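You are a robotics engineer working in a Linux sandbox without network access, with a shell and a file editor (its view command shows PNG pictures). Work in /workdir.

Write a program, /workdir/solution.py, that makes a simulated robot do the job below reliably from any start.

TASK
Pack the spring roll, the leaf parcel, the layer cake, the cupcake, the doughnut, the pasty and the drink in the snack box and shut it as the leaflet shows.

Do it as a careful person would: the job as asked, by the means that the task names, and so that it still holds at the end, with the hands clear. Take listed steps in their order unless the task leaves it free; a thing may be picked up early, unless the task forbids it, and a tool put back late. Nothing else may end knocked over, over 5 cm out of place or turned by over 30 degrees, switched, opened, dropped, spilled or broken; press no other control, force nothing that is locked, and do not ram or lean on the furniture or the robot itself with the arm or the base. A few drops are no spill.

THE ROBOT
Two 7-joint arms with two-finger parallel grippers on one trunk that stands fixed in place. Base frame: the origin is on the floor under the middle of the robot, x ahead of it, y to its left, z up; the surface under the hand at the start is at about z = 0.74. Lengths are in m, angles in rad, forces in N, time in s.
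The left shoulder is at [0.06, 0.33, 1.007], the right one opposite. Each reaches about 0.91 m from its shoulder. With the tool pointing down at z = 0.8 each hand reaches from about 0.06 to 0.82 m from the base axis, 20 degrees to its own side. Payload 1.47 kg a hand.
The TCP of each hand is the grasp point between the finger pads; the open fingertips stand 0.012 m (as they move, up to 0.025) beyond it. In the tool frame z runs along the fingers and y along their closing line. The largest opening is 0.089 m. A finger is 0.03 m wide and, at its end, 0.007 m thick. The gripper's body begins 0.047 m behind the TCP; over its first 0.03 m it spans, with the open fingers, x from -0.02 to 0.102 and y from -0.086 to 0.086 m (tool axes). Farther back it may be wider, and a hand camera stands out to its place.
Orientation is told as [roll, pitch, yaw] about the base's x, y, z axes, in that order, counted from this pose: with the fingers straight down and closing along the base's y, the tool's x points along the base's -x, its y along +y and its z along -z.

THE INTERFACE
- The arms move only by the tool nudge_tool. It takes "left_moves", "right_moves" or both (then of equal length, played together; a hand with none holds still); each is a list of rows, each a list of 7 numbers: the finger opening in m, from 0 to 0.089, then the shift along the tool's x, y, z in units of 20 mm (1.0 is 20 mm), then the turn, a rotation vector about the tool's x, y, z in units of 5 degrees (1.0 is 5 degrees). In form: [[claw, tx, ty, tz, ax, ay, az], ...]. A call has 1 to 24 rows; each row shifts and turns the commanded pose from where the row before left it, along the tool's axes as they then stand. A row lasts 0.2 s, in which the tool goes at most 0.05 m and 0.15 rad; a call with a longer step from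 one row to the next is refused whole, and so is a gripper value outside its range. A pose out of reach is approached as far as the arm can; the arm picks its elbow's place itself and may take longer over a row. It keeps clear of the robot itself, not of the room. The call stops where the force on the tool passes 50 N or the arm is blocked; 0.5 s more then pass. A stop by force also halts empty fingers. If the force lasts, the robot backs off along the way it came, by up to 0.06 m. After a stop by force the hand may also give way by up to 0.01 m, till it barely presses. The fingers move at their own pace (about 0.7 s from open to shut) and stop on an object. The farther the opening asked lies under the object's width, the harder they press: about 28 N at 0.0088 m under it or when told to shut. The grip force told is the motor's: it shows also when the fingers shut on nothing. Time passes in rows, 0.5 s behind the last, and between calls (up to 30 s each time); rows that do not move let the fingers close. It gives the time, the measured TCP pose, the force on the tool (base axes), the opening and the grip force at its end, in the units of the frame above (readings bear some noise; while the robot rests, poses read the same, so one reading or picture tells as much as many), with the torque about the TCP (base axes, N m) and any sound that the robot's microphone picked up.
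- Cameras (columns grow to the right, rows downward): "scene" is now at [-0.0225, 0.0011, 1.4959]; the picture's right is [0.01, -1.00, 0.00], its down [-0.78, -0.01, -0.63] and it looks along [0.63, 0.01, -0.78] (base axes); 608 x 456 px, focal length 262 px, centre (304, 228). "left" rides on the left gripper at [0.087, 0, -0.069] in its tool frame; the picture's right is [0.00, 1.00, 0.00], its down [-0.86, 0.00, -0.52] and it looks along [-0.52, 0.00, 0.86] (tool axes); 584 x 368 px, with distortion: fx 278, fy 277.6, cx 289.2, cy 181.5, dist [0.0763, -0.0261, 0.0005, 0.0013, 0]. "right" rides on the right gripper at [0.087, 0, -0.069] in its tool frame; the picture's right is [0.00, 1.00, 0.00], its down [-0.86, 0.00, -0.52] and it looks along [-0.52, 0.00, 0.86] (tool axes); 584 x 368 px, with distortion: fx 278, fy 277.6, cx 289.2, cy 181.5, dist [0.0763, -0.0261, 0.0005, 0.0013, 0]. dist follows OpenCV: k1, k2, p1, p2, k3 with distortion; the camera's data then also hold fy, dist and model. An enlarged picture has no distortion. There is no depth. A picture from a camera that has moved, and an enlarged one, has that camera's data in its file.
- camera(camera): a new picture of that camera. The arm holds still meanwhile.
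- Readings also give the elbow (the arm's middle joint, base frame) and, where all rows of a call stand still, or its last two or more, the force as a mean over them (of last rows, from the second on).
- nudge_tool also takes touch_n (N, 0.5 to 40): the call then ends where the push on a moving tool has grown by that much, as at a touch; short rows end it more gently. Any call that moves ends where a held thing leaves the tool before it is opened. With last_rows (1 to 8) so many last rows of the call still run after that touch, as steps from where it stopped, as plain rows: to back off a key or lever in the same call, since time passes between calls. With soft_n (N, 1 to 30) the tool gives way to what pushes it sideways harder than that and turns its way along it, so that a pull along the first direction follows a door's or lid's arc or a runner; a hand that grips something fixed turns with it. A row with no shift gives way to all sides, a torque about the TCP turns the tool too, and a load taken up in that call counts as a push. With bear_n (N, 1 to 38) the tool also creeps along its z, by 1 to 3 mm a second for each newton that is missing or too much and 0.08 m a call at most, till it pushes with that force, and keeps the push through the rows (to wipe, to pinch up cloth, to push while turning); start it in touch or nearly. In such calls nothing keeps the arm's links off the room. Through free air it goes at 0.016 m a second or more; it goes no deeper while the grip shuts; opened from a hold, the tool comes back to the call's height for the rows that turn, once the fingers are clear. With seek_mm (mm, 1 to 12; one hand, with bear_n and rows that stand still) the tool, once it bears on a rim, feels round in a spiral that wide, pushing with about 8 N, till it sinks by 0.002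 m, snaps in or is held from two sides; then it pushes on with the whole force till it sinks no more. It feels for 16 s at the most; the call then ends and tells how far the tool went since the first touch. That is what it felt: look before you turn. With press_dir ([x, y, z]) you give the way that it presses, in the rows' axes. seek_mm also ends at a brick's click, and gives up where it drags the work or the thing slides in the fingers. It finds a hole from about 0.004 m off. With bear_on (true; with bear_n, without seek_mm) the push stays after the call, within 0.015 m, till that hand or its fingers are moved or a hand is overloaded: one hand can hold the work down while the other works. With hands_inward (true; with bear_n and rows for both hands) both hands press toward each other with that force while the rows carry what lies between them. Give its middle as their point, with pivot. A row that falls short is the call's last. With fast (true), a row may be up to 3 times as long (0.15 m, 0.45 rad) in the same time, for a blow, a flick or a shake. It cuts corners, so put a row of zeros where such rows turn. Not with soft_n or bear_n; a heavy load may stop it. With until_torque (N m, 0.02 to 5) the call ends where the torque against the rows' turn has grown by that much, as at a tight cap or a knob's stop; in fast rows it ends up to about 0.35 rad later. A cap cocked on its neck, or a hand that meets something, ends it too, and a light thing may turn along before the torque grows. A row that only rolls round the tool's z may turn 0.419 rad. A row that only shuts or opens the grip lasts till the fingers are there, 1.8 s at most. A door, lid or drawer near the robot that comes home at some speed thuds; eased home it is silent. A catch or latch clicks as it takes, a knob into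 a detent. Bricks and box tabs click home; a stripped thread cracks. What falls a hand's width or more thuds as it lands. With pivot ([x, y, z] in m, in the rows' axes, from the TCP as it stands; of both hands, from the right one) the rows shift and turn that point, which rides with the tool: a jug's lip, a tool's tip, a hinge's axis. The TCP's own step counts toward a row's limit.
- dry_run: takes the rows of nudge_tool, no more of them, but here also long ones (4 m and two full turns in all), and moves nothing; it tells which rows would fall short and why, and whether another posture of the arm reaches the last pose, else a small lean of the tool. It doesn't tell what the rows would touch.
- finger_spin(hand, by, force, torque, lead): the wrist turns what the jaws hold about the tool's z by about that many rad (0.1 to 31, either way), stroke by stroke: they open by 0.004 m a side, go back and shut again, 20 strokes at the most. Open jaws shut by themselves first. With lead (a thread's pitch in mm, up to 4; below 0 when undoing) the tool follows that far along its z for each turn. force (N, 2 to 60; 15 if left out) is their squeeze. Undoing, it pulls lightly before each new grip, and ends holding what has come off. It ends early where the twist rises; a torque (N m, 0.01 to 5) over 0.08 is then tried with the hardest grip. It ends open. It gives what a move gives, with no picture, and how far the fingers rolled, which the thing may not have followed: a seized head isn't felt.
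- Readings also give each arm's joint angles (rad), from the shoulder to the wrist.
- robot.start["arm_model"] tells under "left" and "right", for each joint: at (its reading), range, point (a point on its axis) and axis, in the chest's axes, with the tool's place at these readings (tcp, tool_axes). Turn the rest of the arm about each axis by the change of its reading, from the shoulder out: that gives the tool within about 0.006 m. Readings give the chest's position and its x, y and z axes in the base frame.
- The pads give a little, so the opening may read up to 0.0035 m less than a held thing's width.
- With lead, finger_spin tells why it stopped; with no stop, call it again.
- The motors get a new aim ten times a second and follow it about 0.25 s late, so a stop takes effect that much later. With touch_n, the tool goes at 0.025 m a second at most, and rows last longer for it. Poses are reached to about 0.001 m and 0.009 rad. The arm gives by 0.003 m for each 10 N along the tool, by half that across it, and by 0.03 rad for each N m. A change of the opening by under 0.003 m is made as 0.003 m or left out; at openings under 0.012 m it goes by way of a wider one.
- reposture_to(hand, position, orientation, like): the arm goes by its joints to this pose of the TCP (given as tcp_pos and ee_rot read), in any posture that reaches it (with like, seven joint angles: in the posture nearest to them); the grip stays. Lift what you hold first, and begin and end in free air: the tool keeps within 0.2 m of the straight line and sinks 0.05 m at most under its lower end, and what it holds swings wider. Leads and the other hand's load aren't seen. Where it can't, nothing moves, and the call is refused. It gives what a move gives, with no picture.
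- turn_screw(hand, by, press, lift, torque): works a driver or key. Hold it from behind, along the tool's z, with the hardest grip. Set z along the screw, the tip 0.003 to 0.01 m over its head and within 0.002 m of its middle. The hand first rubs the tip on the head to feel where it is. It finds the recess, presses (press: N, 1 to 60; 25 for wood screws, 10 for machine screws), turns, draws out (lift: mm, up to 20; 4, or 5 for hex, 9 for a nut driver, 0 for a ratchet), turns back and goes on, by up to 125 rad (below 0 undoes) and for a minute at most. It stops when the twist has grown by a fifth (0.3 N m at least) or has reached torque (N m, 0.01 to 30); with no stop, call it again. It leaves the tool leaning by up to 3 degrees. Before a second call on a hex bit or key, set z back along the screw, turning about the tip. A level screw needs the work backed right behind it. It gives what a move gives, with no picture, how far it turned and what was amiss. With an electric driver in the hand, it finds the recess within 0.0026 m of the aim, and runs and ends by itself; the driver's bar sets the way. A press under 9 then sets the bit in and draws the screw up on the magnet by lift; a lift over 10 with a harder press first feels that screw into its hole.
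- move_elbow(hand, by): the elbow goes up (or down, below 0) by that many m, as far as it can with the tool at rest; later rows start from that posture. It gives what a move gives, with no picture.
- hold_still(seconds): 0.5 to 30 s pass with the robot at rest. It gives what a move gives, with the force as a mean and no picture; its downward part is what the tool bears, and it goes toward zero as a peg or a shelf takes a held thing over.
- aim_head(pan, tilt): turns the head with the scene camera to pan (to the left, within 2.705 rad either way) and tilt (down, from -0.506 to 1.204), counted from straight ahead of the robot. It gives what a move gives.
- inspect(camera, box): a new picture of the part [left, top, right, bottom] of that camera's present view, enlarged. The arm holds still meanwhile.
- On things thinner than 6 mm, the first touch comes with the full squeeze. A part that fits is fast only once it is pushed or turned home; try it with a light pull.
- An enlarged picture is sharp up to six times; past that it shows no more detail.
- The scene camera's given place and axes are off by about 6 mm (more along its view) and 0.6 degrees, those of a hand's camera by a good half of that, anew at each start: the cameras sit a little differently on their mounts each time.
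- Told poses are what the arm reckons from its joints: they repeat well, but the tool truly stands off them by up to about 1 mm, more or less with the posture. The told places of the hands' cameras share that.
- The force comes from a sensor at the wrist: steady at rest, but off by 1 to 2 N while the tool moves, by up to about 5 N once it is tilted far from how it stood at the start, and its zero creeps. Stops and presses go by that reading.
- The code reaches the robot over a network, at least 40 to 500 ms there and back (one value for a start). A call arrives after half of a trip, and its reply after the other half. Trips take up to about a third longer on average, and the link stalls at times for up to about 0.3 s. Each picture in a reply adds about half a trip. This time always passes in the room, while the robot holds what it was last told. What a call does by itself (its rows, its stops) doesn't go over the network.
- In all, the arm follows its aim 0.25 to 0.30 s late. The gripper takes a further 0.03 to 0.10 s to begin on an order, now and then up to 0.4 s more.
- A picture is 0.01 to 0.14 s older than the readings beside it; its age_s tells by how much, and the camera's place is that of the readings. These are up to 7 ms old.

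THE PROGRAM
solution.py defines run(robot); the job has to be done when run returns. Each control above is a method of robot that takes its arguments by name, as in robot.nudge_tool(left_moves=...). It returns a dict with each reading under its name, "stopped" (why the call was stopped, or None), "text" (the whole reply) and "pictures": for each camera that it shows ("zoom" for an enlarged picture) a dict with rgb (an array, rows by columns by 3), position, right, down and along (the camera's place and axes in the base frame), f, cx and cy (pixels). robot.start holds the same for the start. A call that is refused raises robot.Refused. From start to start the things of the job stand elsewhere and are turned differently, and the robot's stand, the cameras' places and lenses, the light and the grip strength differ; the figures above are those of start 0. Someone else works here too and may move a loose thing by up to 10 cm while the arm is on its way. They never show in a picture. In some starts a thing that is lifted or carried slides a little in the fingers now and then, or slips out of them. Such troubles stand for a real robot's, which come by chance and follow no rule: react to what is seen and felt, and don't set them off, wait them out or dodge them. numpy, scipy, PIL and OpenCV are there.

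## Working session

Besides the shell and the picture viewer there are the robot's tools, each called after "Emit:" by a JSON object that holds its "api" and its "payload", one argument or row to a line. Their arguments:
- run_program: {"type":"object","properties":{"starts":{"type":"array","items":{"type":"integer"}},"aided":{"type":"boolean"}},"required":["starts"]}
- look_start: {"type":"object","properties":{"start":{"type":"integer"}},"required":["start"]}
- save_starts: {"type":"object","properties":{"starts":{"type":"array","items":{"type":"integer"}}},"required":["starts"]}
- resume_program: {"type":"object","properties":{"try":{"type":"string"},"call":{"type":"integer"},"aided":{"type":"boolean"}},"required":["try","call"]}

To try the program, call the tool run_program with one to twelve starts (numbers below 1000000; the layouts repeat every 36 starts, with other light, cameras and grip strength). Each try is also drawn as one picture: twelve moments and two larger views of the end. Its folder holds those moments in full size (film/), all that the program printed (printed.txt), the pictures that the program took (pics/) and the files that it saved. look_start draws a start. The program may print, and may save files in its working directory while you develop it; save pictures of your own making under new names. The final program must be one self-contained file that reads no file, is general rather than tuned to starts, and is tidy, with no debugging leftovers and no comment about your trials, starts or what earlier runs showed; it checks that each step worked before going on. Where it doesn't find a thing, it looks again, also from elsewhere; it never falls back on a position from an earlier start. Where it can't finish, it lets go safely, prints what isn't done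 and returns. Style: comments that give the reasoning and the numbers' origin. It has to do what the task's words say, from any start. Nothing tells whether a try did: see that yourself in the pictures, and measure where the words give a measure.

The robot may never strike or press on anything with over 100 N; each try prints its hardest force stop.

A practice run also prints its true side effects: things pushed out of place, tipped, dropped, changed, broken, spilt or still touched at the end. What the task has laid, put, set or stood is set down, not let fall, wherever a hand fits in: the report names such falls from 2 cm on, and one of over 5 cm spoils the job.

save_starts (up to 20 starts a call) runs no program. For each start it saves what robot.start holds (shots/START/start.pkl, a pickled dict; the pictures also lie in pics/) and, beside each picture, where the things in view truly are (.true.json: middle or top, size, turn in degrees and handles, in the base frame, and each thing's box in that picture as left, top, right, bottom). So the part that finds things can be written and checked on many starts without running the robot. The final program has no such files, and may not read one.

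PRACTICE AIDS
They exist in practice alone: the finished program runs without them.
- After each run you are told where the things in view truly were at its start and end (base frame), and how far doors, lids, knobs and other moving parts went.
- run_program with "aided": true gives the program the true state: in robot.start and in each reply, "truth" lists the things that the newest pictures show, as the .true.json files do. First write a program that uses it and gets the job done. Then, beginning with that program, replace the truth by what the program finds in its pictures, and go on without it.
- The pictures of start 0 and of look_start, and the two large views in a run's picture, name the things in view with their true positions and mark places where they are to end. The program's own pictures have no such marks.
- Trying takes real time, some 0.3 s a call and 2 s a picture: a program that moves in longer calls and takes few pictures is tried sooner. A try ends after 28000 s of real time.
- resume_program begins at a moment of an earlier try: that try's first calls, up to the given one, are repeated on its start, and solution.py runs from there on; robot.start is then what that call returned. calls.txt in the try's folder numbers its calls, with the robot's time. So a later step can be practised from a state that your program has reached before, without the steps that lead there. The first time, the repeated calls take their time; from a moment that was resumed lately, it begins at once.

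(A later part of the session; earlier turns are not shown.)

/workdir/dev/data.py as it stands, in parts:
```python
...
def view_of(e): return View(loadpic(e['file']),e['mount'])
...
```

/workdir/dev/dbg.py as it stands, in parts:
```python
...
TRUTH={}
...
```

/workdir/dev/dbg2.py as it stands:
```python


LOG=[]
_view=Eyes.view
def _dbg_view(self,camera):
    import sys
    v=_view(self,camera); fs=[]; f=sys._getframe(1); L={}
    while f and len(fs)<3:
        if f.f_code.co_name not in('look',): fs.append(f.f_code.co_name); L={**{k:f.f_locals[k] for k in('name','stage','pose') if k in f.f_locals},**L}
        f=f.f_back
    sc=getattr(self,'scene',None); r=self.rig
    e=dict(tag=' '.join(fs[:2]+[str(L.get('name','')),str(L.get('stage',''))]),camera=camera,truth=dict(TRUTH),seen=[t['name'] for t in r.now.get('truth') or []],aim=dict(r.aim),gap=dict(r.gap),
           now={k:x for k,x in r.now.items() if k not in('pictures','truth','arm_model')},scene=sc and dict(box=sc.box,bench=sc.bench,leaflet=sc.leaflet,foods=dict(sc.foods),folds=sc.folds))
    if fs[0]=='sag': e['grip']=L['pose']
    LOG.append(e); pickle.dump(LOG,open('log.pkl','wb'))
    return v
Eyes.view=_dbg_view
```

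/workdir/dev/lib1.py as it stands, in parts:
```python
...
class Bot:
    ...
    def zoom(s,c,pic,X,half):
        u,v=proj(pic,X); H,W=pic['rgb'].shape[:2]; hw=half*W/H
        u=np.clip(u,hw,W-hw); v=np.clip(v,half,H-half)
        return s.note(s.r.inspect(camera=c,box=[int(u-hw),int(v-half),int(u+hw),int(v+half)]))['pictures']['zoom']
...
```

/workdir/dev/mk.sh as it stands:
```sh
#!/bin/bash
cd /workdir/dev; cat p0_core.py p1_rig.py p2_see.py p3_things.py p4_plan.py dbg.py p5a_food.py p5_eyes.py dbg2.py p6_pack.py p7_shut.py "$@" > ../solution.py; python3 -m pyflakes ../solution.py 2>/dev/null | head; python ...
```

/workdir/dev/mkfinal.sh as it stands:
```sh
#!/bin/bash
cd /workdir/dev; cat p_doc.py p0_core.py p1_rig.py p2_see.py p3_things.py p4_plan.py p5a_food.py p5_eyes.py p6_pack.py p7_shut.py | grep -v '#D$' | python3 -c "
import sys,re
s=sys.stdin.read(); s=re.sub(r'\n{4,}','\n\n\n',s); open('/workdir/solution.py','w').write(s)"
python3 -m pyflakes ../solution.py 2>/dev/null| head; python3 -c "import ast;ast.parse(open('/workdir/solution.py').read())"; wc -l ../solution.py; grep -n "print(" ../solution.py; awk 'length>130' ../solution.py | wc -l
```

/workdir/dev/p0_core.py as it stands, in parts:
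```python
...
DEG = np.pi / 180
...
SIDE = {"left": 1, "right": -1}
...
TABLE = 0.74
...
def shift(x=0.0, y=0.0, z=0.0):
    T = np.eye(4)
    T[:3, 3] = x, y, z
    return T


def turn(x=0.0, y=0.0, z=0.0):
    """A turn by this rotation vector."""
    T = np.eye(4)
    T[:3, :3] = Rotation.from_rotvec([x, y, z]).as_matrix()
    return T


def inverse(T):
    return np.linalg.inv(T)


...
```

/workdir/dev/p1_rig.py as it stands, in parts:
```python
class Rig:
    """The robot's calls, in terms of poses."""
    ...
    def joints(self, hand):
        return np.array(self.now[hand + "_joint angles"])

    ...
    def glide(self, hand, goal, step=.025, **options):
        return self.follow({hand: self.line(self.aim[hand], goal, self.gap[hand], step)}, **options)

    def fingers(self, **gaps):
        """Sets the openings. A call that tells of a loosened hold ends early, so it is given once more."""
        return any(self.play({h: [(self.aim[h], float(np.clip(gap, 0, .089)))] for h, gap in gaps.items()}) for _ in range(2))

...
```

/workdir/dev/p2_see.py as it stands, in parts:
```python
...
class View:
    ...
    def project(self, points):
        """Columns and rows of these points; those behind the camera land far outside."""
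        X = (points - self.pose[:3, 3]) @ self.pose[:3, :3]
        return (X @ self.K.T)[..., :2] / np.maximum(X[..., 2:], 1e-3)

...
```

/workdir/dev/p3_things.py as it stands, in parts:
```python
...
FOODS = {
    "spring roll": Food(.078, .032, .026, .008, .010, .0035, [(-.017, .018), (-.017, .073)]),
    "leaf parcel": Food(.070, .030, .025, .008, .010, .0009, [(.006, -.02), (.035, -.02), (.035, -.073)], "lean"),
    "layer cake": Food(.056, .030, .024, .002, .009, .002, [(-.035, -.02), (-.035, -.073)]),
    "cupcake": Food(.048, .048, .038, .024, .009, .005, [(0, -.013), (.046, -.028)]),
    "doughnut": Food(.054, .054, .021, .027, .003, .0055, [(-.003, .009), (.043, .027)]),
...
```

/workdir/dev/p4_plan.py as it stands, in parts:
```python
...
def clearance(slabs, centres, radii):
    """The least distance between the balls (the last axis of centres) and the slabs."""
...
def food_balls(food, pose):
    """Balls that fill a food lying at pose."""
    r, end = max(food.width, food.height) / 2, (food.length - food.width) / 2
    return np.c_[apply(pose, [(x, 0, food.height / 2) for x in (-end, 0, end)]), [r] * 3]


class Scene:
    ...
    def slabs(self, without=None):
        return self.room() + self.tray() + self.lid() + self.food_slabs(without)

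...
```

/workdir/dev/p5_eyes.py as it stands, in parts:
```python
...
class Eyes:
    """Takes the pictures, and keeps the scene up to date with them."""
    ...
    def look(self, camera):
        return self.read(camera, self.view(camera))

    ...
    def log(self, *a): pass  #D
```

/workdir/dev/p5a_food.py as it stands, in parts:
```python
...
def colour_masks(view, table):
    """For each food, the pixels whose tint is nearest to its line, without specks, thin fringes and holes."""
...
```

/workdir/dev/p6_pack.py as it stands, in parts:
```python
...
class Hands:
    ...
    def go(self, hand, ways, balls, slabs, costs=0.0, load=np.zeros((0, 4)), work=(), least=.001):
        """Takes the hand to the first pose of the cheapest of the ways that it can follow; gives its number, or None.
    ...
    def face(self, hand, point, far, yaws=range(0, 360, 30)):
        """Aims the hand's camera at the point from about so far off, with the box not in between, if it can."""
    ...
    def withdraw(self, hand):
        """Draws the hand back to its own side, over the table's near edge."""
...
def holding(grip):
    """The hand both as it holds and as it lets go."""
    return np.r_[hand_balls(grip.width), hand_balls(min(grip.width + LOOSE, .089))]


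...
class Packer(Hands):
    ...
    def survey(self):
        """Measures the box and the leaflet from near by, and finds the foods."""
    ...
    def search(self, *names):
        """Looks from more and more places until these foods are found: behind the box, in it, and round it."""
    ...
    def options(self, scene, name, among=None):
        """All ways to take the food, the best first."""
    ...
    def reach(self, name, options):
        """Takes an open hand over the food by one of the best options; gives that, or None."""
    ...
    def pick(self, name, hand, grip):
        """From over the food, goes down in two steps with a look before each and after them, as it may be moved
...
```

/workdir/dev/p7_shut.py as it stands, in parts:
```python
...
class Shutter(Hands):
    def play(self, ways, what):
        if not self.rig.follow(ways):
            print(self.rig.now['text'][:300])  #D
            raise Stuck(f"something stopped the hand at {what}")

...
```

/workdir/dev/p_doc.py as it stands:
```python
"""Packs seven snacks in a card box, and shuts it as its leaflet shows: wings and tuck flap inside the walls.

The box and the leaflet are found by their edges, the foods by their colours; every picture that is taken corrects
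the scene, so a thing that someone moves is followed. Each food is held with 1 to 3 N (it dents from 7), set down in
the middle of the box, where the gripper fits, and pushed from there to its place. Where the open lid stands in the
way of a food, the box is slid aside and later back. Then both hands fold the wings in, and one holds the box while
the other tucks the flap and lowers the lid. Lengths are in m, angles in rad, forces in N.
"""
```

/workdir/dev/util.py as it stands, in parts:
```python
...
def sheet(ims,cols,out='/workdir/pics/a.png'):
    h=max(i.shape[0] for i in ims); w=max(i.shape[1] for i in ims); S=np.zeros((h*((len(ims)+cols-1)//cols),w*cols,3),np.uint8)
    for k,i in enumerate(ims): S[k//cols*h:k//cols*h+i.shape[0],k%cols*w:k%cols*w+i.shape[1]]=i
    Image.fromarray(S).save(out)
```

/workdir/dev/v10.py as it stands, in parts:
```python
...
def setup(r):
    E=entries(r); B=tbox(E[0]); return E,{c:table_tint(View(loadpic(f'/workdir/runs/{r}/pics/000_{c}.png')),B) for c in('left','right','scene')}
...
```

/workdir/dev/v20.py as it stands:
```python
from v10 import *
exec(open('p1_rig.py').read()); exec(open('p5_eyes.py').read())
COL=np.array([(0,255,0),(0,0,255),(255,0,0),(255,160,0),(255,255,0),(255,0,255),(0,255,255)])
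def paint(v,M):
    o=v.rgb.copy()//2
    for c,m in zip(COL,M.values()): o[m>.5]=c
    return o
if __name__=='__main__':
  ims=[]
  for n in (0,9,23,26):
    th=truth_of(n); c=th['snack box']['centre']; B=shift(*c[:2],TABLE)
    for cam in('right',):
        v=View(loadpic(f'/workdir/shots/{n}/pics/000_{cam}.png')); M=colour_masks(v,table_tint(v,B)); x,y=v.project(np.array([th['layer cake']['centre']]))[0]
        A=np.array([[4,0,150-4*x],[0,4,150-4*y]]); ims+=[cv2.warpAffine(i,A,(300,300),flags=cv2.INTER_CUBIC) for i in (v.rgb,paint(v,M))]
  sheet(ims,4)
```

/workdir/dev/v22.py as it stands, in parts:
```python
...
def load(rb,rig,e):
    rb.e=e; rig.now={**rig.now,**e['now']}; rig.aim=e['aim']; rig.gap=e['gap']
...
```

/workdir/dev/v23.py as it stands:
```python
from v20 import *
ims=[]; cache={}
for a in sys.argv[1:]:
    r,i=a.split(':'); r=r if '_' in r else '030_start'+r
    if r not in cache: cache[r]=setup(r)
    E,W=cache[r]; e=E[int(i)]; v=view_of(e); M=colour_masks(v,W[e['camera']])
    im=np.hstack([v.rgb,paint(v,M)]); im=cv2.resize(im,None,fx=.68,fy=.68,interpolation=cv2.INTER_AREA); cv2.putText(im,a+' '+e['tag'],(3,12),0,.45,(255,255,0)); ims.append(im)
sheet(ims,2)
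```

```bash
cd /workdir/dev; python3 v23.py 054_start71:37 054_start71:38; python3 - <<'E'
import pickle
L=pickle.load(open('/workdir/runs/054_start71/log.pkl','rb'))
for i in (37,38):
    n=L[i]['now']; print({k:v for k,v in n.items() if k.startswith('left')}); print(L[i]['truth']['doughnut'])
E
cat res.py; cat state.py; cat e22.py
```

```text
{'left_tcp_pos': [0.3205, 0.2498, 0.8602], 'left_ee_rot': [0.002, 0.0, 0.265], 'left_force': [-0.4, -0.1, 0.1], 'left_ft_torque': [0.01, -0.06, -0.01], 'left_width': 0.0484, 'left_finger_force': 2.2, 'left_joint angles': [0.304, -0.539, -0.005, 2.866, -0.005, 0.817, -2.574], 'left_elbow': [-0.041, 0.3621, 1.2848], 'left_mean force': [-0.16, -0.09, 1.65], "left joints allow a turn about the tool's z of": [0.349, -6.283]}
{'name': 'doughnut', 'centre': [0.319, 0.25, 0.845], 'size': [0.054, 0.054, 0.021], 'yaw': 22.0, 'tilt': 0, 'foot_top_z': [0.834, 0.856]}
{'left_tcp_pos': [0.3195, 0.2504, 0.8601], 'left_ee_rot': [0.002, -0.003, 0.262], 'left_force': [-0.5, -0.1, 0.2], 'left_ft_torque': [0.02, -0.08, -0.01], 'left_width': 0.0624, 'left_finger_force': 0.0, 'left_joint angles': [0.319, -0.55, -0.023, 2.873, -0.019, 0.815, -2.566], 'left_elbow': [-0.042, 0.3651, 1.2839], 'left_mean force': [-0.46, 0.13, 0.32], "left joints allow a turn about the tool's z of": [1.396, -6.283]}
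{'name': 'doughnut', 'centre': [0.307, 0.246, 0.751], 'size': [0.054, 0.054, 0.021], 'yaw': 26.0, 'tilt': 0, 'foot_top_z': [0.74, 0.761]}

def resumed(robot,S):
    rig=Rig(robot); eyes=Eyes.__new__(Eyes); eyes.rig=rig; A=np.array
    eyes.scene=sc=Scene(A(S['box'])); sc.bench=A(S['bench']); sc.leaflet=A(S['leaflet']); sc.foods={k:A(v) for k,v in S['foods'].items()}; sc.folds=S['folds']
    eyes.mount={k:A(v) for k,v in S['mount'].items()}; eyes.table={k:A(v) for k,v in S['table'].items()}
    rig.call('camera',camera='scene')
    return rig,eyes
# state.py run time -> python literal of the scene at the last look before that time
from v10 import *
r,t=sys.argv[1],float(sys.argv[2]); L=[e for e in pickle.load(open(f'/workdir/runs/{r}/log.pkl','rb')) if e['now']['t']<=t+.01]; S=L[-1]['scene']
M={h:mount_of(View(loadpic(f'/workdir/runs/{r}/pics/000_{h}.png'))) for h in HANDS}; M['scene']=np.eye(4)
W={c:table_tint(View(loadpic(f'/workdir/runs/{r}/pics/000_{c}.png'),M[c]),S['bench']) for c in M}
f=lambda x:{k:f(v) for k,v in x.items()} if isinstance(x,dict) else np.round(np.array(x,float),6).tolist()
print('\nSTATE=',f(dict(S,mount=M,table=W)))

def run(robot):
    rig,eyes=resumed(robot,STATE); P=Packer(rig,eyes); P.pack('spring roll')
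```

View /workdir/pics/a.png

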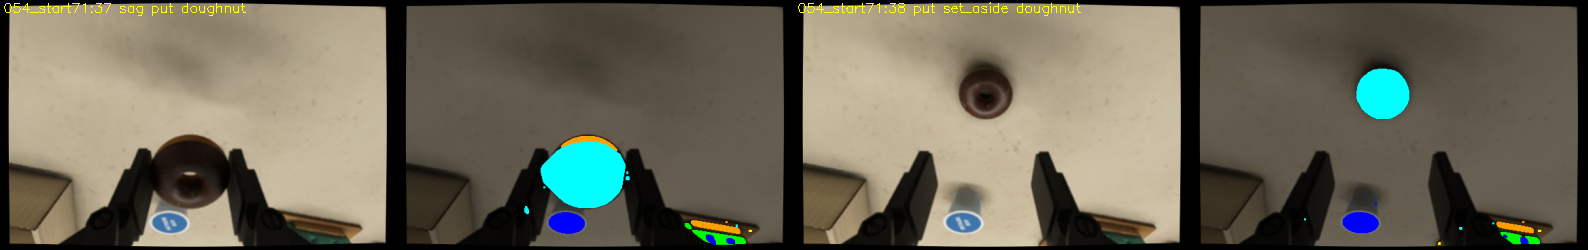

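```bash
cd /workdir/dev; cat > e23.py <<'E'

def run(robot):
    rig=Rig(robot); h='left'; tool=shift(z=-.095)@rig.aim[h]
    for z,st,n in ((.012,.025,4),(-.002,.003,2)):
        print(rig.glide(h,shift(z=z)@tool,st,touch_n=n), rig.now['text'][:700], rig.joints(h))
E
./mk.sh e23.py
```

```text
(no output)
```

Emit:
{"api": "resume_program", "payload": {
  "try": "054_start71",
  "call": 171
}}

```text
start 71: the program ran to its end; ended at 293 s after 3 calls; force stops 0; side effects: none; picture: runs/055_start71/film.png
truly, at the start (base frame, m): spring roll middle [0.616, -0.173, 0.753], turned -63.0 degrees; snack box inside top [0.559, 0.01, 0.742], turned -90.0 degrees; leaf parcel middle [0.456, -0.298, 0.752], turned -136.0 degrees; layer cake middle [0.69, -0.176, 0.752], turned 76.0 degrees; doughnut middle [0.418, 0.062, 0.751], turned -8.0 degrees; pasty middle [0.773, 0.259, 0.75], turned -27.0 degrees; drink middle [0.483, 0.262, 0.76], turned 26.0 degrees; snack box middle [0.555, 0.01, 0.741], turned -90.0 degrees; snack box left lid wing middle [0.628, 0.135, 0.886], turned to 0.0 degrees (shut 90.0, open 0.0); snack box left wall top middle [0.555, 0.114, 0.811], turned to 90.0 degrees (shut 90.0, open 0.0); snack box tuck flap middle [0.629, 0.01, 0.988], turned to 0.0 degrees (shut 90.0, open 0.0); snack box lid middle [0.629, 0.01, 0.883], turned to 0.0 degrees (shut 90.0, open 0.0); snack box left outer wall middle [0.555, 0.116, 0.776], turned to 89.6 degrees (shut 90.0, open 0.0); snack box right lid wing middle [0.629, -0.114, 0.886], turned to 0.0 degrees (shut 90.0, open 0.0); snack box left inner wall middle [0.555, 0.111, 0.776], turned to 90.0 degrees (shut 90.0, open 0.0); snack box right wall top middle [0.555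, -0.094, 0.811], turned to 90.0 degrees (shut 90.0, open 0.0)
truly, at the end (base frame, m): spring roll middle [0.537, 0.083, 0.755], turned 2.0 degrees; snack box inside top [0.559, 0.01, 0.742], turned -90.0 degrees; leaf parcel middle [0.591, -0.061, 0.754], turned 0.0 degrees; layer cake middle [0.522, -0.063, 0.754], turned -1.0 degrees; doughnut middle [0.288, 0.244, 0.751], turned 27.0 degrees; pasty middle [0.773, 0.259, 0.75], turned -27.0 degrees; drink middle [0.483, 0.262, 0.76], turned 26.0 degrees; snack box middle [0.555, 0.01, 0.741], turned -90.0 degrees; snack box left outer wall middle [0.555, 0.116, 0.776], turned to 89.6 degrees (shut 90.0, open 0.0); snack box left inner wall middle [0.555, 0.111, 0.776], turned to 89.9 degrees (shut 90.0, open 0.0); snack box left wall top middle [0.555, 0.114, 0.811], turned to 89.9 degrees (shut 90.0, open 0.0); snack box front wall middle [0.481, 0.01, 0.776], turned to 90.0 degrees (shut 90.0, open 0.0); short teal divider middle [0.485, 0.505, 0.768], turned -90.0 degrees; long white divider middle [0.525, 0.505, 0.768], turned -90.0 degrees; divider rack middle [0.525, 0.505, 0.75], turned -90.0 degrees; snack box left lid wing middle [0.628, 0.135, 0.886], turned to 0.0 degrees (shut 90.0, open 0.0)
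truly, parts that move: snack box left lid wing turns from 90 (shut) to 0 (open) degrees: 0 at the start, 0 to 0 on the way, 0 at the end; snack box left wall top turns from 90 (shut) to 0 (open) degrees: 90 at the start, 89.9 to 90 on the way, 89.9 at the end; snack box tuck flap turns from 90 (shut) to 0 (open) degrees: 0 at the start, 0 to 0 on the way, 0 at the end; snack box lid turns from 90 (shut) to 0 (open) degrees: 0 at the start, 0 to 0 on the way, 0 at the end; snack box left outer wall turns from 90 (shut) to 0 (open) degrees: 89.6 at the start, 89.6 to 89.6 on the way, 89.6 at the end; snack box right lid wing turns from 90 (shut) to 0 (open) degrees: 0 at the start, 0 to 0 on the way, 0 at the end; snack box left inner wall turns from 90 (shut) to 0 (open) degrees: 90 at the start, 89.9 to 90 on the way, 89.9 at the end; snack box right wall top turns from 90 (shut) to 0 (open) degrees: 90 at the start, 89.9 to 90 on the way, 89.9 at the end
True t: 291.1
left_tcp_pos: [0.3203, 0.2499, 0.7769]
left_ee_rot: [0.005, 0.004, 0.263]
left_force: [-0.8, 0.0, 0.2]
left_ft_torque: [0.0, -0.12, -0.01]
left_width: 0.0472
left_finger_force: 0.1
left_joint angles: [0.312, -0.225, -0.014, 2.943, -0.014, 0.429, -2.569]
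left_elbow: [0.047, 0.3352, 1.3039]
right_tcp_pos: [0.3303, -0.32, 1.0204]
right_ee_rot: [0.002, 0.0, -0.784]
right_force: [0.0, 0.0, -0.2]
right_ft_torque: [0.0, 0.01, 0.01]
right_width: 0.016
right_finger_force: 0.0
right_joint angles: [0.047, -0.733, -0.009, 2.506, -0.003, 1.367, -2.316]
right_elbow: [-0.0971, -0.3379, 1.2599]
left joints allow a turn about the tool's z of: [0.524, -6.109]
chest position: [-0.0, -0.0003, 1.0069]
c [ 0.312 -0.225 -0.014  2.943 -0.014  0.429 -2.569]
False t: 293.0
left_tcp_pos: [0.3202, 0.2497, 0.7635]
left_ee_rot: [0.003, 0.002, 0.263]
left_force: [-0.6, 0.1, 0.4]
left_ft_torque: [-0.01, -0.06, 0.0]
left_width: 0.0472
left_finger_force: 0.1
left_joint angles: [0.312, -0.159, -0.016, 2.944, -0.014, 0.36, -2.569]
left_elbow: [0.0651, 0.3292, 1.305]
right_tcp_pos: [0.3302, -0.32, 1.0204]
right_ee_rot: [0.002, 0.0, -0.784]
right_force: [-0.1, 0.0, 0.2]
right_ft_torque: [0.0, 0.0, 0.0]
right_width: 0.016
right_finger_force: 0.1
right_joint angles: [0.047, -0.733, -0.009, 2.506, -0.003, 1.367, -2.316]
right_elbow: [-0.0971, -0.3379, 1.2599]
left joints allow a turn about the tool's z of: [0.524, -6.109]
chest position: [-0.0, -0.0003, 1.0069]
ches [ 0.312 -0.159 -0.016  2.944 -0.014  0.36  -2.569]
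```

```bash
cd /workdir/dev; ./mkfinal.sh >/dev/null; ls /workdir/pics | head -50; grep -l zoom /workdir/runs/*/pics/*zoom*.json 2>/dev/null | head -40; ls /workdir/runs/*/pics/*zoom*.png | head -40; cat data.py | head -50
```

```text
a.png
b.png
sheet0.png
sheet1.png
sheet2.png
/workdir/runs/003_start0/pics/006_zoom.png
/workdir/runs/003_start0/pics/007_zoom.png
/workdir/runs/004_start0/pics/006_zoom.png
/workdir/runs/004_start0/pics/007_zoom.png
/workdir/runs/004_start0/pics/008_zoom.png
/workdir/runs/004_start0/pics/009_zoom.png
/workdir/runs/004_start0/pics/010_zoom.png
/workdir/runs/004_start0/pics/011_zoom.png
/workdir/runs/004_start0/pics/012_zoom.png
/workdir/runs/004_start0/pics/014_zoom.png
/workdir/runs/004_start0/pics/018_zoom.png
/workdir/runs/004_start0/pics/019_zoom.png
/workdir/runs/004_start0/pics/020_zoom.png
/workdir/runs/004_start0/pics/021_zoom.png
/workdir/runs/005_start0/pics/012_zoom.png
/workdir/runs/005_start0/pics/016_zoom.png
/workdir/runs/005_start0/pics/018_zoom.png
/workdir/runs/005_start0/pics/021_zoom.png
/workdir/runs/005_start0/pics/023_zoom.png
/workdir/runs/005_start0/pics/027_zoom.png
/workdir/runs/005_start0/pics/029_zoom.png
/workdir/runs/005_start0/pics/032_zoom.png
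/workdir/runs/005_start0/pics/034_zoom.png
/workdir/runs/006_start0/pics/007_zoom.png
/workdir/runs/006_start0/pics/009_zoom.png
/workdir/runs/006_start0/pics/012_zoom.png
/workdir/runs/006_start0/pics/014_zoom.png
/workdir/runs/006_start0/pics/017_zoom.png
/workdir/runs/006_start0/pics/018_zoom.png
/workdir/runs/010_start3/pics/004_zoom.png
/workdir/runs/010_start3/pics/008_zoom.png
/workdir/runs/010_start3/pics/011_zoom.png
/workdir/runs/010_start3/pics/015_zoom.png
/workdir/runs/010_start3/pics/018_zoom.png
/workdir/runs/010_start3/pics/023_zoom.png
/workdir/runs/010_start3/pics/026_zoom.png
/workdir/runs/010_start3/pics/031_zoom.png
/workdir/runs/010_start3/pics/034_zoom.png
/workdir/runs/010_start3/pics/038_zoom.png
/workdir/runs/010_start3/pics/041_zoom.png
from util import *
def entries(run):
    d=f'/workdir/runs/{run}'; L=pickle.load(open(d+'/log.pkl','rb'))
    P=sorted((p for p in glob.glob(d+'/pics/*.png') if not os.path.basename(p).startswith('000_')),key=lambda p:int(os.path.basename(p).split('_')[0]))
    out=[]; i=0
    for e in L:   # pictures taken by angs() aren't logged: match by the camera's name and time
        while i<len(P):
            j=json.load(open(P[i][:-4]+'.json')); i+=1
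            if P[i-1].endswith(e['camera']+'.png') and (e['camera']=='scene' or np.linalg.norm(np.array(j['position'])-e['now'][e['camera']+'_tcp_pos'])<.12) and abs(j.get('time_s',e['now']['t'])-e['now']['t'])<.3:
                e['file']=P[i-1]; e['run']=run; out.append(e); break
    M={h:mount_of(View(loadpic(f'{d}/pics/000_{h}.png'))) for h in HANDS}
    for e in out: e['mount']=M.get(e['camera'],np.eye(4))
    return out
src=open('/workdir/dev/p5_eyes_aided.py').read(); exec(src[:src.index('class Eyes')])
def mount_of(view):
    edges = apply(inverse(CAMERA), FINGER_EDGES.reshape(-1, 3)).reshape(-1, 2, 3)
    pose, score = fit_edges(view, edges, view.told, [.012, .012, .012, 0, 0, .001], .002, .0001)
    return inverse(pose) @ view.told
def view_of(e): return View(loadpic(e['file']),e['mount'])
def true_pose(t): return shift(*t['centre'][:2],t['foot_top_z'][0])@turn(z=t['yaw']*DEG)
if __name__=='__main__':
    for r in ['030_start0','030_start28','030_start1','030_start9','027_start13','025_start13']:
        E=entries(r); print(r,len(E),len(glob.glob(f'/workdir/runs/{r}/pics/*.png')),len(pickle.load(open(f'/workdir/runs/{r}/log.pkl','rb'))))
    print(open(E[0]['file'][:-4]+'.json').read())
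```

```bash
cd /workdir; python3 - <<'E'
import cv2,glob,numpy as np
fs=sorted(glob.glob('runs/005_start0/pics/*zoom.png'))+sorted(glob.glob('runs/006_start0/pics/*zoom.png'))+['runs/003_start0/pics/006_zoom.png']
ims=[cv2.resize(cv2.imread(f),(390,270),interpolation=cv2.INTER_AREA) for f in fs]
for im,f in zip(ims,fs): cv2.putText(im,f[5:8]+f[-12:-9],(3,12),0,.45,(0,255,255))
cv2.imwrite('pics/a.png',np.vstack([np.hstack(ims[i:i+4]) for i in range(0,16,4)]))
E
```

```text
(no output)
```

View /workdir/pics/a.png

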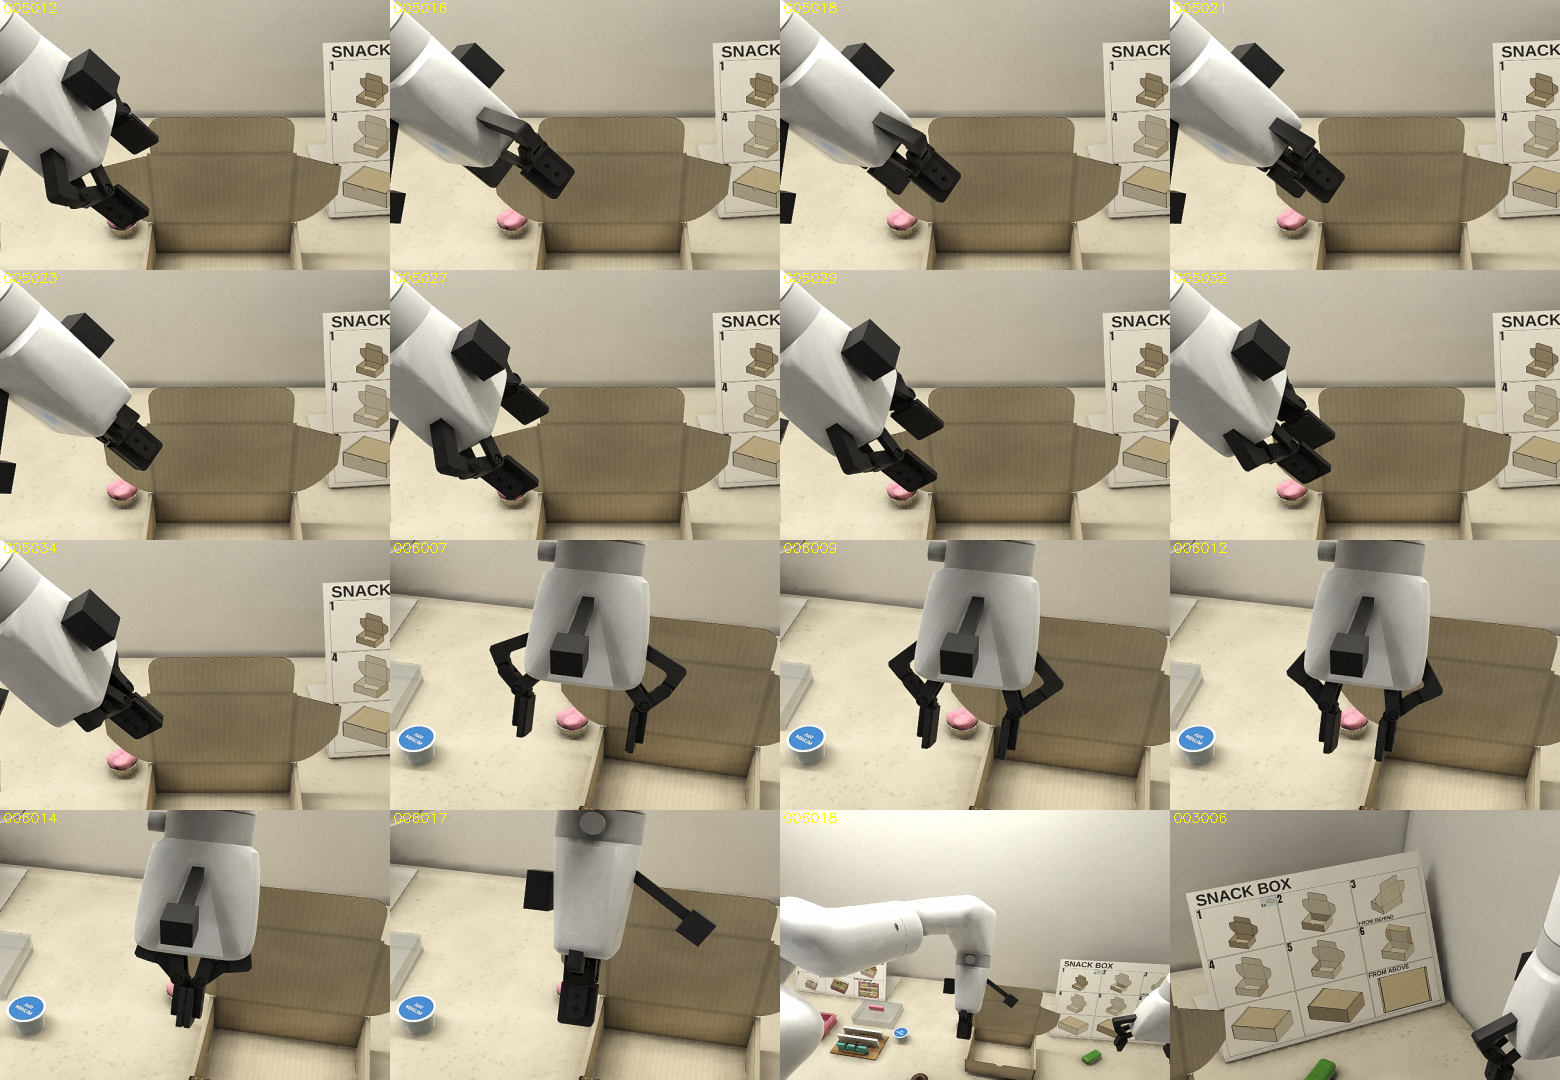

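```bash
cd /workdir/dev; cat > e24.py <<'E'

def grab(P,name):
    for _ in range(3):
        P.search(name)
        o=P.reach(name,P.options(P.scene,name))
        if o is None: return None
        g=P.pick(name,o.hand,o.grip)
        if g: return o.hand,g
def run(robot):
    rig=Rig(robot); eyes=Eyes(rig); sc=eyes.scene; P=Packer(rig,eyes); P.survey(); rng=np.random.default_rng(1)
    for name in ('drink','cupcake','doughnut','layer cake'):
        for k in range(5):
            r=grab(P,name)
            if not r: print(name,'no grab'); break
            h,g=r
            spots=np.array([shift(x,y,TABLE) for x in np.arange(.36,.6,.04) for y in np.arange(-.35,.36,.04) if y*SIDE[h]>-.1])
            room=clearance(sc.slabs(name)[1:],spots[:,None,:3,3]+[[0,0,.03]],np.array([.03])); s=spots[room.argmax()]
            ways=np.array([[shift(z=.08+.025*k)@s@turn(z=y*DEG)@g.pose] for y in range(0,360,30)])
            if P.go(h,ways,holding(g),sc.slabs(name),0,food_balls(FOODS[name],inverse(g.pose))) is None: print('no go'); break
            a=rng.uniform(0,6.3); d=np.array([np.cos(a),np.sin(a)])*.03; T=rig.aim[h]; gap=rig.gap[h]
            rig.glide(h,shift(*-2*d)@T)
            rig.play({h:[(shift(*i*d)@T,gap if i<-1 else g.width+.002) for i in range(-1,3)]+[(shift(*2*d)@T,g.width+.002)]*3})
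            rig.fingers(**{h:.08}); del sc.foods[name]; TRUTH.pop(name,None); P.withdraw(h); eyes.look('scene')
            if name not in TRUTH: P.face(h,s[:3,3],.35); eyes.look(h)
            t=TRUTH.get(name); print(name,k,'cost %.1f'%g.cost,t and (((np.array(t['centre'])-s[:3,3])*1e3).round(),t['tilt']),name in sc.foods)
            if t and t['tilt']>20:
                print(t)
                for yaw in (0,90,180,270):
                    if P.face(h,np.array(t['centre']),.2,(yaw,yaw+20,yaw-20)): eyes.look(h)
                if name not in sc.foods: break
    print('end')
E
./mk.sh e24.py
```

```text
(no output)
```

Emit:
{"api": "run_program", "payload": {
  "starts": [66,61],
  "aided": true
}}

```text
start 66: the program ran to its end; ended at 492 s after 343 calls; force stops 0; side effects: snack doughnut on the floor; snack cake was dropped, not set down; snack doughnut was dropped, not set down; snack water was dropped, not set down; cupcake was let fall 17 cm into its place; drink was let fall 18 cm into its place; picture: runs/056_start66/film.png
truly, at the start (base frame, m): spring roll middle [0.54, -0.192, 0.753], turned -15.0 degrees; snack box inside top [0.609, 0.01, 0.742], turned -90.0 degrees; leaf parcel middle [0.615, -0.284, 0.752], turned -18.0 degrees; cupcake middle [0.645, 0.371, 0.759], turned 68.0 degrees; doughnut middle [0.472, 0.182, 0.751], turned -113.0 degrees; pasty middle [0.704, 0.178, 0.75], turned -150.0 degrees; drink middle [0.644, 0.265, 0.76], turned -161.0 degrees; snack box middle [0.605, 0.01, 0.741], turned -90.0 degrees; snack box left lid wing middle [0.678, 0.135, 0.886], turned to 0.0 degrees (shut 90.0, open 0.0); snack box left wall top middle [0.605, 0.114, 0.811], turned to 90.0 degrees (shut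 90.0, open 0.0); snack box left front ear middle [0.565, 0.114, 0.774], turned to 89.6 degrees (shut 90.0, open 0.0); snack box left outer wall middle [0.605, 0.116, 0.776], turned to 89.6 degrees (shut 90.0, open 0.0); snack box left inner wall middle [0.605, 0.111, 0.776], turned to 90.0 degrees (shut 90.0, open 0.0); snack box tuck flap middle [0.679, 0.01, 0.988], turned to 0.0 degrees (shut 90.0, open 0.0); snack box right lid wing middle [0.679, -0.114, 0.886], turned to 0.0 degrees (shut 90.0, open 0.0); snack box right wall top middle [0.605, -0.094, 0.811], turned to 90.0 degrees (shut 90.0, open 0.0)
truly, at the end (base frame, m): spring roll middle [0.54, -0.192, 0.753], turned -15.0 degrees; snack box inside top [0.609, 0.01, 0.742], turned -90.0 degrees; leaf parcel middle [0.615, -0.284, 0.752], turned -18.0 degrees; cupcake middle [0.311, -0.038, 0.759], turned 48.0 degrees; doughnut middle [0.307, 0.353, 0.011], turned 0.0 degrees; pasty middle [0.704, 0.178, 0.75], turned -150.0 degrees; drink middle [0.387, -0.405, 0.76], turned 68.0 degrees; snack box middle [0.605, 0.01, 0.741], turned -90.0 degrees; short teal divider middle [0.535, 0.505, 0.768], turned -90.0 degrees; long white divider middle [0.575, 0.505, 0.768], turned -90.0 degrees; snack box left wall top middle [0.605, 0.114, 0.811], turned to 90.0 degrees (shut 90.0, open 0.0); snack box right front ear middle [0.565, -0.093, 0.774], turned to 89.6 degrees (shut 90.0, open 0.0); divider rack middle [0.575, 0.505, 0.75], turned -90.0 degrees; snack box right wall top middle [0.605, -0.094, 0.811], turned to 90.0 degrees (shut 90.0, open 0.0); snack box left lid wing middle [0.678, 0.135, 0.886], turned to 0.0 degrees (shut 90.0, open 0.0); snack box left inner wall middle [0.605, 0.111,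 0.776], turned to 90.0 degrees (shut 90.0, open 0.0)
truly, parts that move: snack box left lid wing turns from 90 (shut) to 0 (open) degrees: 0 at the start, 0 to 0 on the way, 0 at the end; snack box left wall top turns from 90 (shut) to 0 (open) degrees: 90 at the start, 90 to 90 on the way, 90 at the end; snack box left front ear turns from 90 (shut) to 0 (open) degrees: 89.6 at the start, 89.6 to 89.6 on the way, 89.6 at the end; snack box left outer wall turns from 90 (shut) to 0 (open) degrees: 89.6 at the start, 89.6 to 89.6 on the way, 89.6 at the end; snack box left inner wall turns from 90 (shut) to 0 (open) degrees: 90 at the start, 90 to 90 on the way, 90 at the end; snack box tuck flap turns from 90 (shut) to 0 (open) degrees: 0 at the start, 0 to 0 on the way, 0 at the end; snack box right lid wing turns from 90 (shut) to 0 (open) degrees: 0 at the start, 0 to 0 on the way, 0 at the end; snack box right wall top turns from 90 (shut) to 0 (open) degrees: 90 at the start, 90 to 90 on the way, 90 at the end
leaflet [ 0.205 -0.378] -2.1 0.27
drink 0 cost 0.0 (array([84.,  6., 20.]), 0) True
   !! t=95 heard: thu
drink 1 cost 0.0 (array([-63.,  14.,  20.]), 0) True
   !! t=124 heard: thu
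drink 2 cost 0.0 (array([-45., -68.,  20.]), 0) True
   !! t=152 heard: thu
drink 3 cost 0.0 (array([-70.,  15.,  20.]), 0) True
   !! t=180 heard: thu
drink 4 cost 0.0 (array([ 27., -55.,  20.]), 0) True
   !! t=213 heard: thu
cupcake 0 cost 0.0 (array([ 46., -20.,  19.]), 0) True
   !! t=244 heard: thu
cupcake 1 cost 0.0 (array([-32.,  64.,  19.]), 0) True
   !! t=275 heard: thu
cupcake 2 cost 0.0 (array([ 56., -31.,  19.]), 0) True
   !! t=306 heard: thu
cupcake 3 cost 0.0 (array([57., 10., 19.]), 0) True
   !! t=338 heard: thu
cupcake 4 cost 0.0 (array([-49.,  -8.,  19.]), 0) True
doughnut 0 cost 0.0 (array([-1., 64., 11.]), 0) True
   !! t=397 heard: thu
doughnut 1 cost 0.0 (array([105., -34.,  11.]), 0) True
   !! t=428 heard: thu
doughnut 2 cost 0.0 (array([ 31., -49.,  11.]), 0) True
   !! t=458 heard: thu
doughnut 3 cost 0.0 (array([-14.,  59.,  11.]), 0) True
   !! t=489 heard: thud, thu
doughnut 4 cost 0.0 (array([ -53.,  143., -729.]), 0) False
layer cake no grab
end

start 61: the program ran to its end; ended at 745 s after 516 calls; force stops 0; side effects: snack doughnut was dropped, not set down; snack layers was dropped, not set down; snack cake was dropped, not set down; snack water was dropped, not set down; layer cake was let fall 16 cm into its place; cupcake was let fall 18 cm into its place; picture: runs/056_start61/film.png
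truly, at the start (base frame, m): spring roll middle [0.346, -0.208, 0.753], turned 108.0 degrees; snack box inside top [0.559, -0.09, 0.742], turned -90.0 degrees; leaf parcel middle [0.65, -0.263, 0.752], turned -11.0 degrees; layer cake middle [0.606, -0.421, 0.752], turned -145.0 degrees; cupcake middle [0.569, 0.2, 0.759], turned -163.0 degrees; drink middle [0.746, 0.204, 0.76], turned 91.0 degrees; snack box middle [0.555, -0.09, 0.741], turned -90.0 degrees; snack box right lid wing middle [0.629, -0.214, 0.886], turned to 0.0 degrees (shut 90.0, open 0.0); snack box right wall top middle [0.555, -0.194, 0.811], turned to 90.0 degrees (shut 90.0, open 0.0); snack box left lid wing middle [0.628, 0.035, 0.886], turned to 0.0 degrees (shut 90.0, open 0.0); snack box left wall top middle [0.555, 0.014, 0.811], turned to 90.0 degrees (shut 90.0, open 0.0); snack box right outer wall middle [0.555, -0.196, 0.776], turned to 89.6 degrees (shut 90.0, open 0.0); snack box right inner wall middle [0.555, -0.191, 0.776], turned to 90.0 degrees (shut 90.0, open 0.0); snack box tuck flap middle [0.629, -0.09, 0.988], turned to 0.0 degrees (shut 90.0, open 0.0); snack box left outer wall middle [0.555, 0.016, 0.776], turned to 89.6 degrees (shut 90.0, open 0.0); snack box left inner wall middle [0.555, 0.011, 0.776], turned to 90.0 degrees (shut 90.0, open 0.0)
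truly, at the end (base frame, m): spring roll middle [0.346, -0.208, 0.753], turned 108.0 degrees; snack box inside top [0.559, -0.09, 0.742], turned -90.0 degrees; leaf parcel middle [0.65, -0.263, 0.752], turned -11.0 degrees; layer cake middle [0.621, -0.411, 0.752], turned -117.0 degrees; cupcake middle [0.473, 0.161, 0.759], turned 138.0 degrees; doughnut middle [0.47, -0.407, 0.751], turned -53.0 degrees; pasty middle [0.68, -0.128, 0.75], turned 79.0 degrees; drink middle [0.406, 0.065, 0.76], turned -150.0 degrees; snack box middle [0.555, -0.09, 0.741], turned -90.0 degrees; short teal divider middle [0.485, 0.405, 0.768], turned -90.0 degrees; long white divider middle [0.525, 0.405, 0.768], turned -90.0 degrees; snack box right wall top middle [0.555, -0.194, 0.811], turned to 90.0 degrees (shut 90.0, open 0.0); divider rack middle [0.525, 0.405, 0.75], turned -90.0 degrees; snack box right lid wing middle [0.629, -0.214, 0.886], turned to 0.0 degrees (shut 90.0, open 0.0); long white divider middle [0.565, 0.405, 0.768], turned -90.0 degrees; snack box right outer wall middle [0.555, -0.196, 0.776], turned to 89.6 degrees (shut 90.0, open 0.0)
truly, parts that move: snack box right lid wing turns from 90 (shut) to 0 (open) degrees: 0 at the start, 0 to 0 on the way, 0 at the end; snack box right wall top turns from 90 (shut) to 0 (open) degrees: 90 at the start, 90 to 90 on the way, 90 at the end; snack box left lid wing turns from 90 (shut) to 0 (open) degrees: 0 at the start, 0 to 0 on the way, 0 at the end; snack box left wall top turns from 90 (shut) to 0 (open) degrees: 90 at the start, 90 to 90 on the way, 90 at the end; snack box right outer wall turns from 90 (shut) to 0 (open) degrees: 89.6 at the start, 89.6 to 89.6 on the way, 89.6 at the end; snack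 box right inner wall turns from 90 (shut) to 0 (open) degrees: 90 at the start, 90 to 90 on the way, 90 at the end; snack box tuck flap turns from 90 (shut) to 0 (open) degrees: 0 at the start, 0 to 0 on the way, 0 at the end; snack box left outer wall turns from 90 (shut) to 0 (open) degrees: 89.6 at the start, 89.6 to 89.6 on the way, 89.6 at the end
leaflet [ 0.189 -0.353] 8.3 0.33
   !! t=66 heard: thu
drink 0 cost 0.0 (array([70., 26., 20.]), 0) True
   !! t=93 heard: thu
drink 1 cost 0.0 (array([-89.,  10.,  20.]), 0) False
   !! t=149 heard: thu
drink 2 cost 0.0 (array([-54., -62.,  20.]), 0) True
   !! t=176 heard: thu
drink 3 cost 0.0 (array([-56.,  19.,  20.]), 0) True
   !! t=203 heard: thu
drink 4 cost 0.0 (array([ 46., -65.,  20.]), 0) True
cupcake 0 cost 0.0 (array([ 53., -25.,  19.]), 0) True
   !! t=261 heard: thu
cupcake 1 cost 0.0 (array([-22.,  47.,  19.]), 0) True
   !! t=290 heard: thu
cupcake 2 cost 0.0 (array([ 40., -24.,  19.]), 0) True
   !! t=323 heard: thu
cupcake 3 cost 0.0 (array([57., 21., 19.]), 0) True
   moved at stage 0 True 0.058
   !! t=363 heard: thu
cupcake 4 cost 0.0 (array([-47.,  -9.,  19.]), 0) True
doughnut 0 cost 2.0 (array([38., 60., 11.]), 0) True
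   !! t=436 heard: thu
doughnut 1 cost 0.0 (array([25., 38., 11.]), 0) True
   !! t=467 heard: thu
doughnut 2 cost 0.0 (array([ 30., -53.,  11.]), 0) False
   !! t=514 heard: thu
doughnut 3 cost 0.0 (array([-14.,  55.,  11.]), 0) True
   !! t=545 heard: thu
doughnut 4 cost 0.0 (array([ 54., -42.,  26.]), 90) False
{'name': 'doughnut', 'centre': [0.494, -0.392, 0.766], 'size': [0.054, 0.054, 0.021], 'yaw': -58.0, 'tilt': 90, 'foot_top_z': [0.735, 0.798]}
layer cake 0 cost 0.0 (array([121., -55.,  12.]), 0) False
   !! t=640 heard: thu
layer cake 1 cost 0.0 (array([-49., -46.,  12.]), 0) True
   !! t=670 heard: thu
layer cake 2 cost 0.0 (array([ 44., -61.,  12.]), 0) True
   !! t=700 heard: thu
layer cake 3 cost 0.0 (array([  81., -134.,   12.]), 180) False
{'name': 'layer cake', 'centre': [0.561, -0.484, 0.752], 'size': [0.056, 0.03, 0.024], 'yaw': -81.0, 'tilt': 180, 'foot_top_z': [0.74, 0.764]}
   !! t=742 heard: thu
layer cake 4 cost 0.0 (array([141., -61.,  12.]), 0) False
end
```

```bash
cd /workdir/dev; python3 - <<'E'
from v20 import *
E,W=setup('056_start61'); ims=[]
for i,e in enumerate(E):
    for n in ('doughnut','layer cake'):
        t=e['truth'].get(n)
        if t and t['tilt']>20 and e['camera']!='scene' and n in e['seen']:
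            v=view_of(e); M=colour_masks(v,W[e['camera']]); x,y=v.project(np.array([t['centre']]))[0]
            A=np.array([[1.6,0,100-1.6*x],[0,1.6,100-1.6*y]]); im=np.hstack([cv2.warpAffine(k,A,(200,200),flags=cv2.INTER_CUBIC) for k in (v.rgb,paint(v,M))]); cv2.putText(im,'%d %s'%(i,e['tag']),(3,12),0,.45,(255,255,0)); ims.append(im)
print(len(ims)); sheet(ims[:16],4)
E
```

```text
38
```

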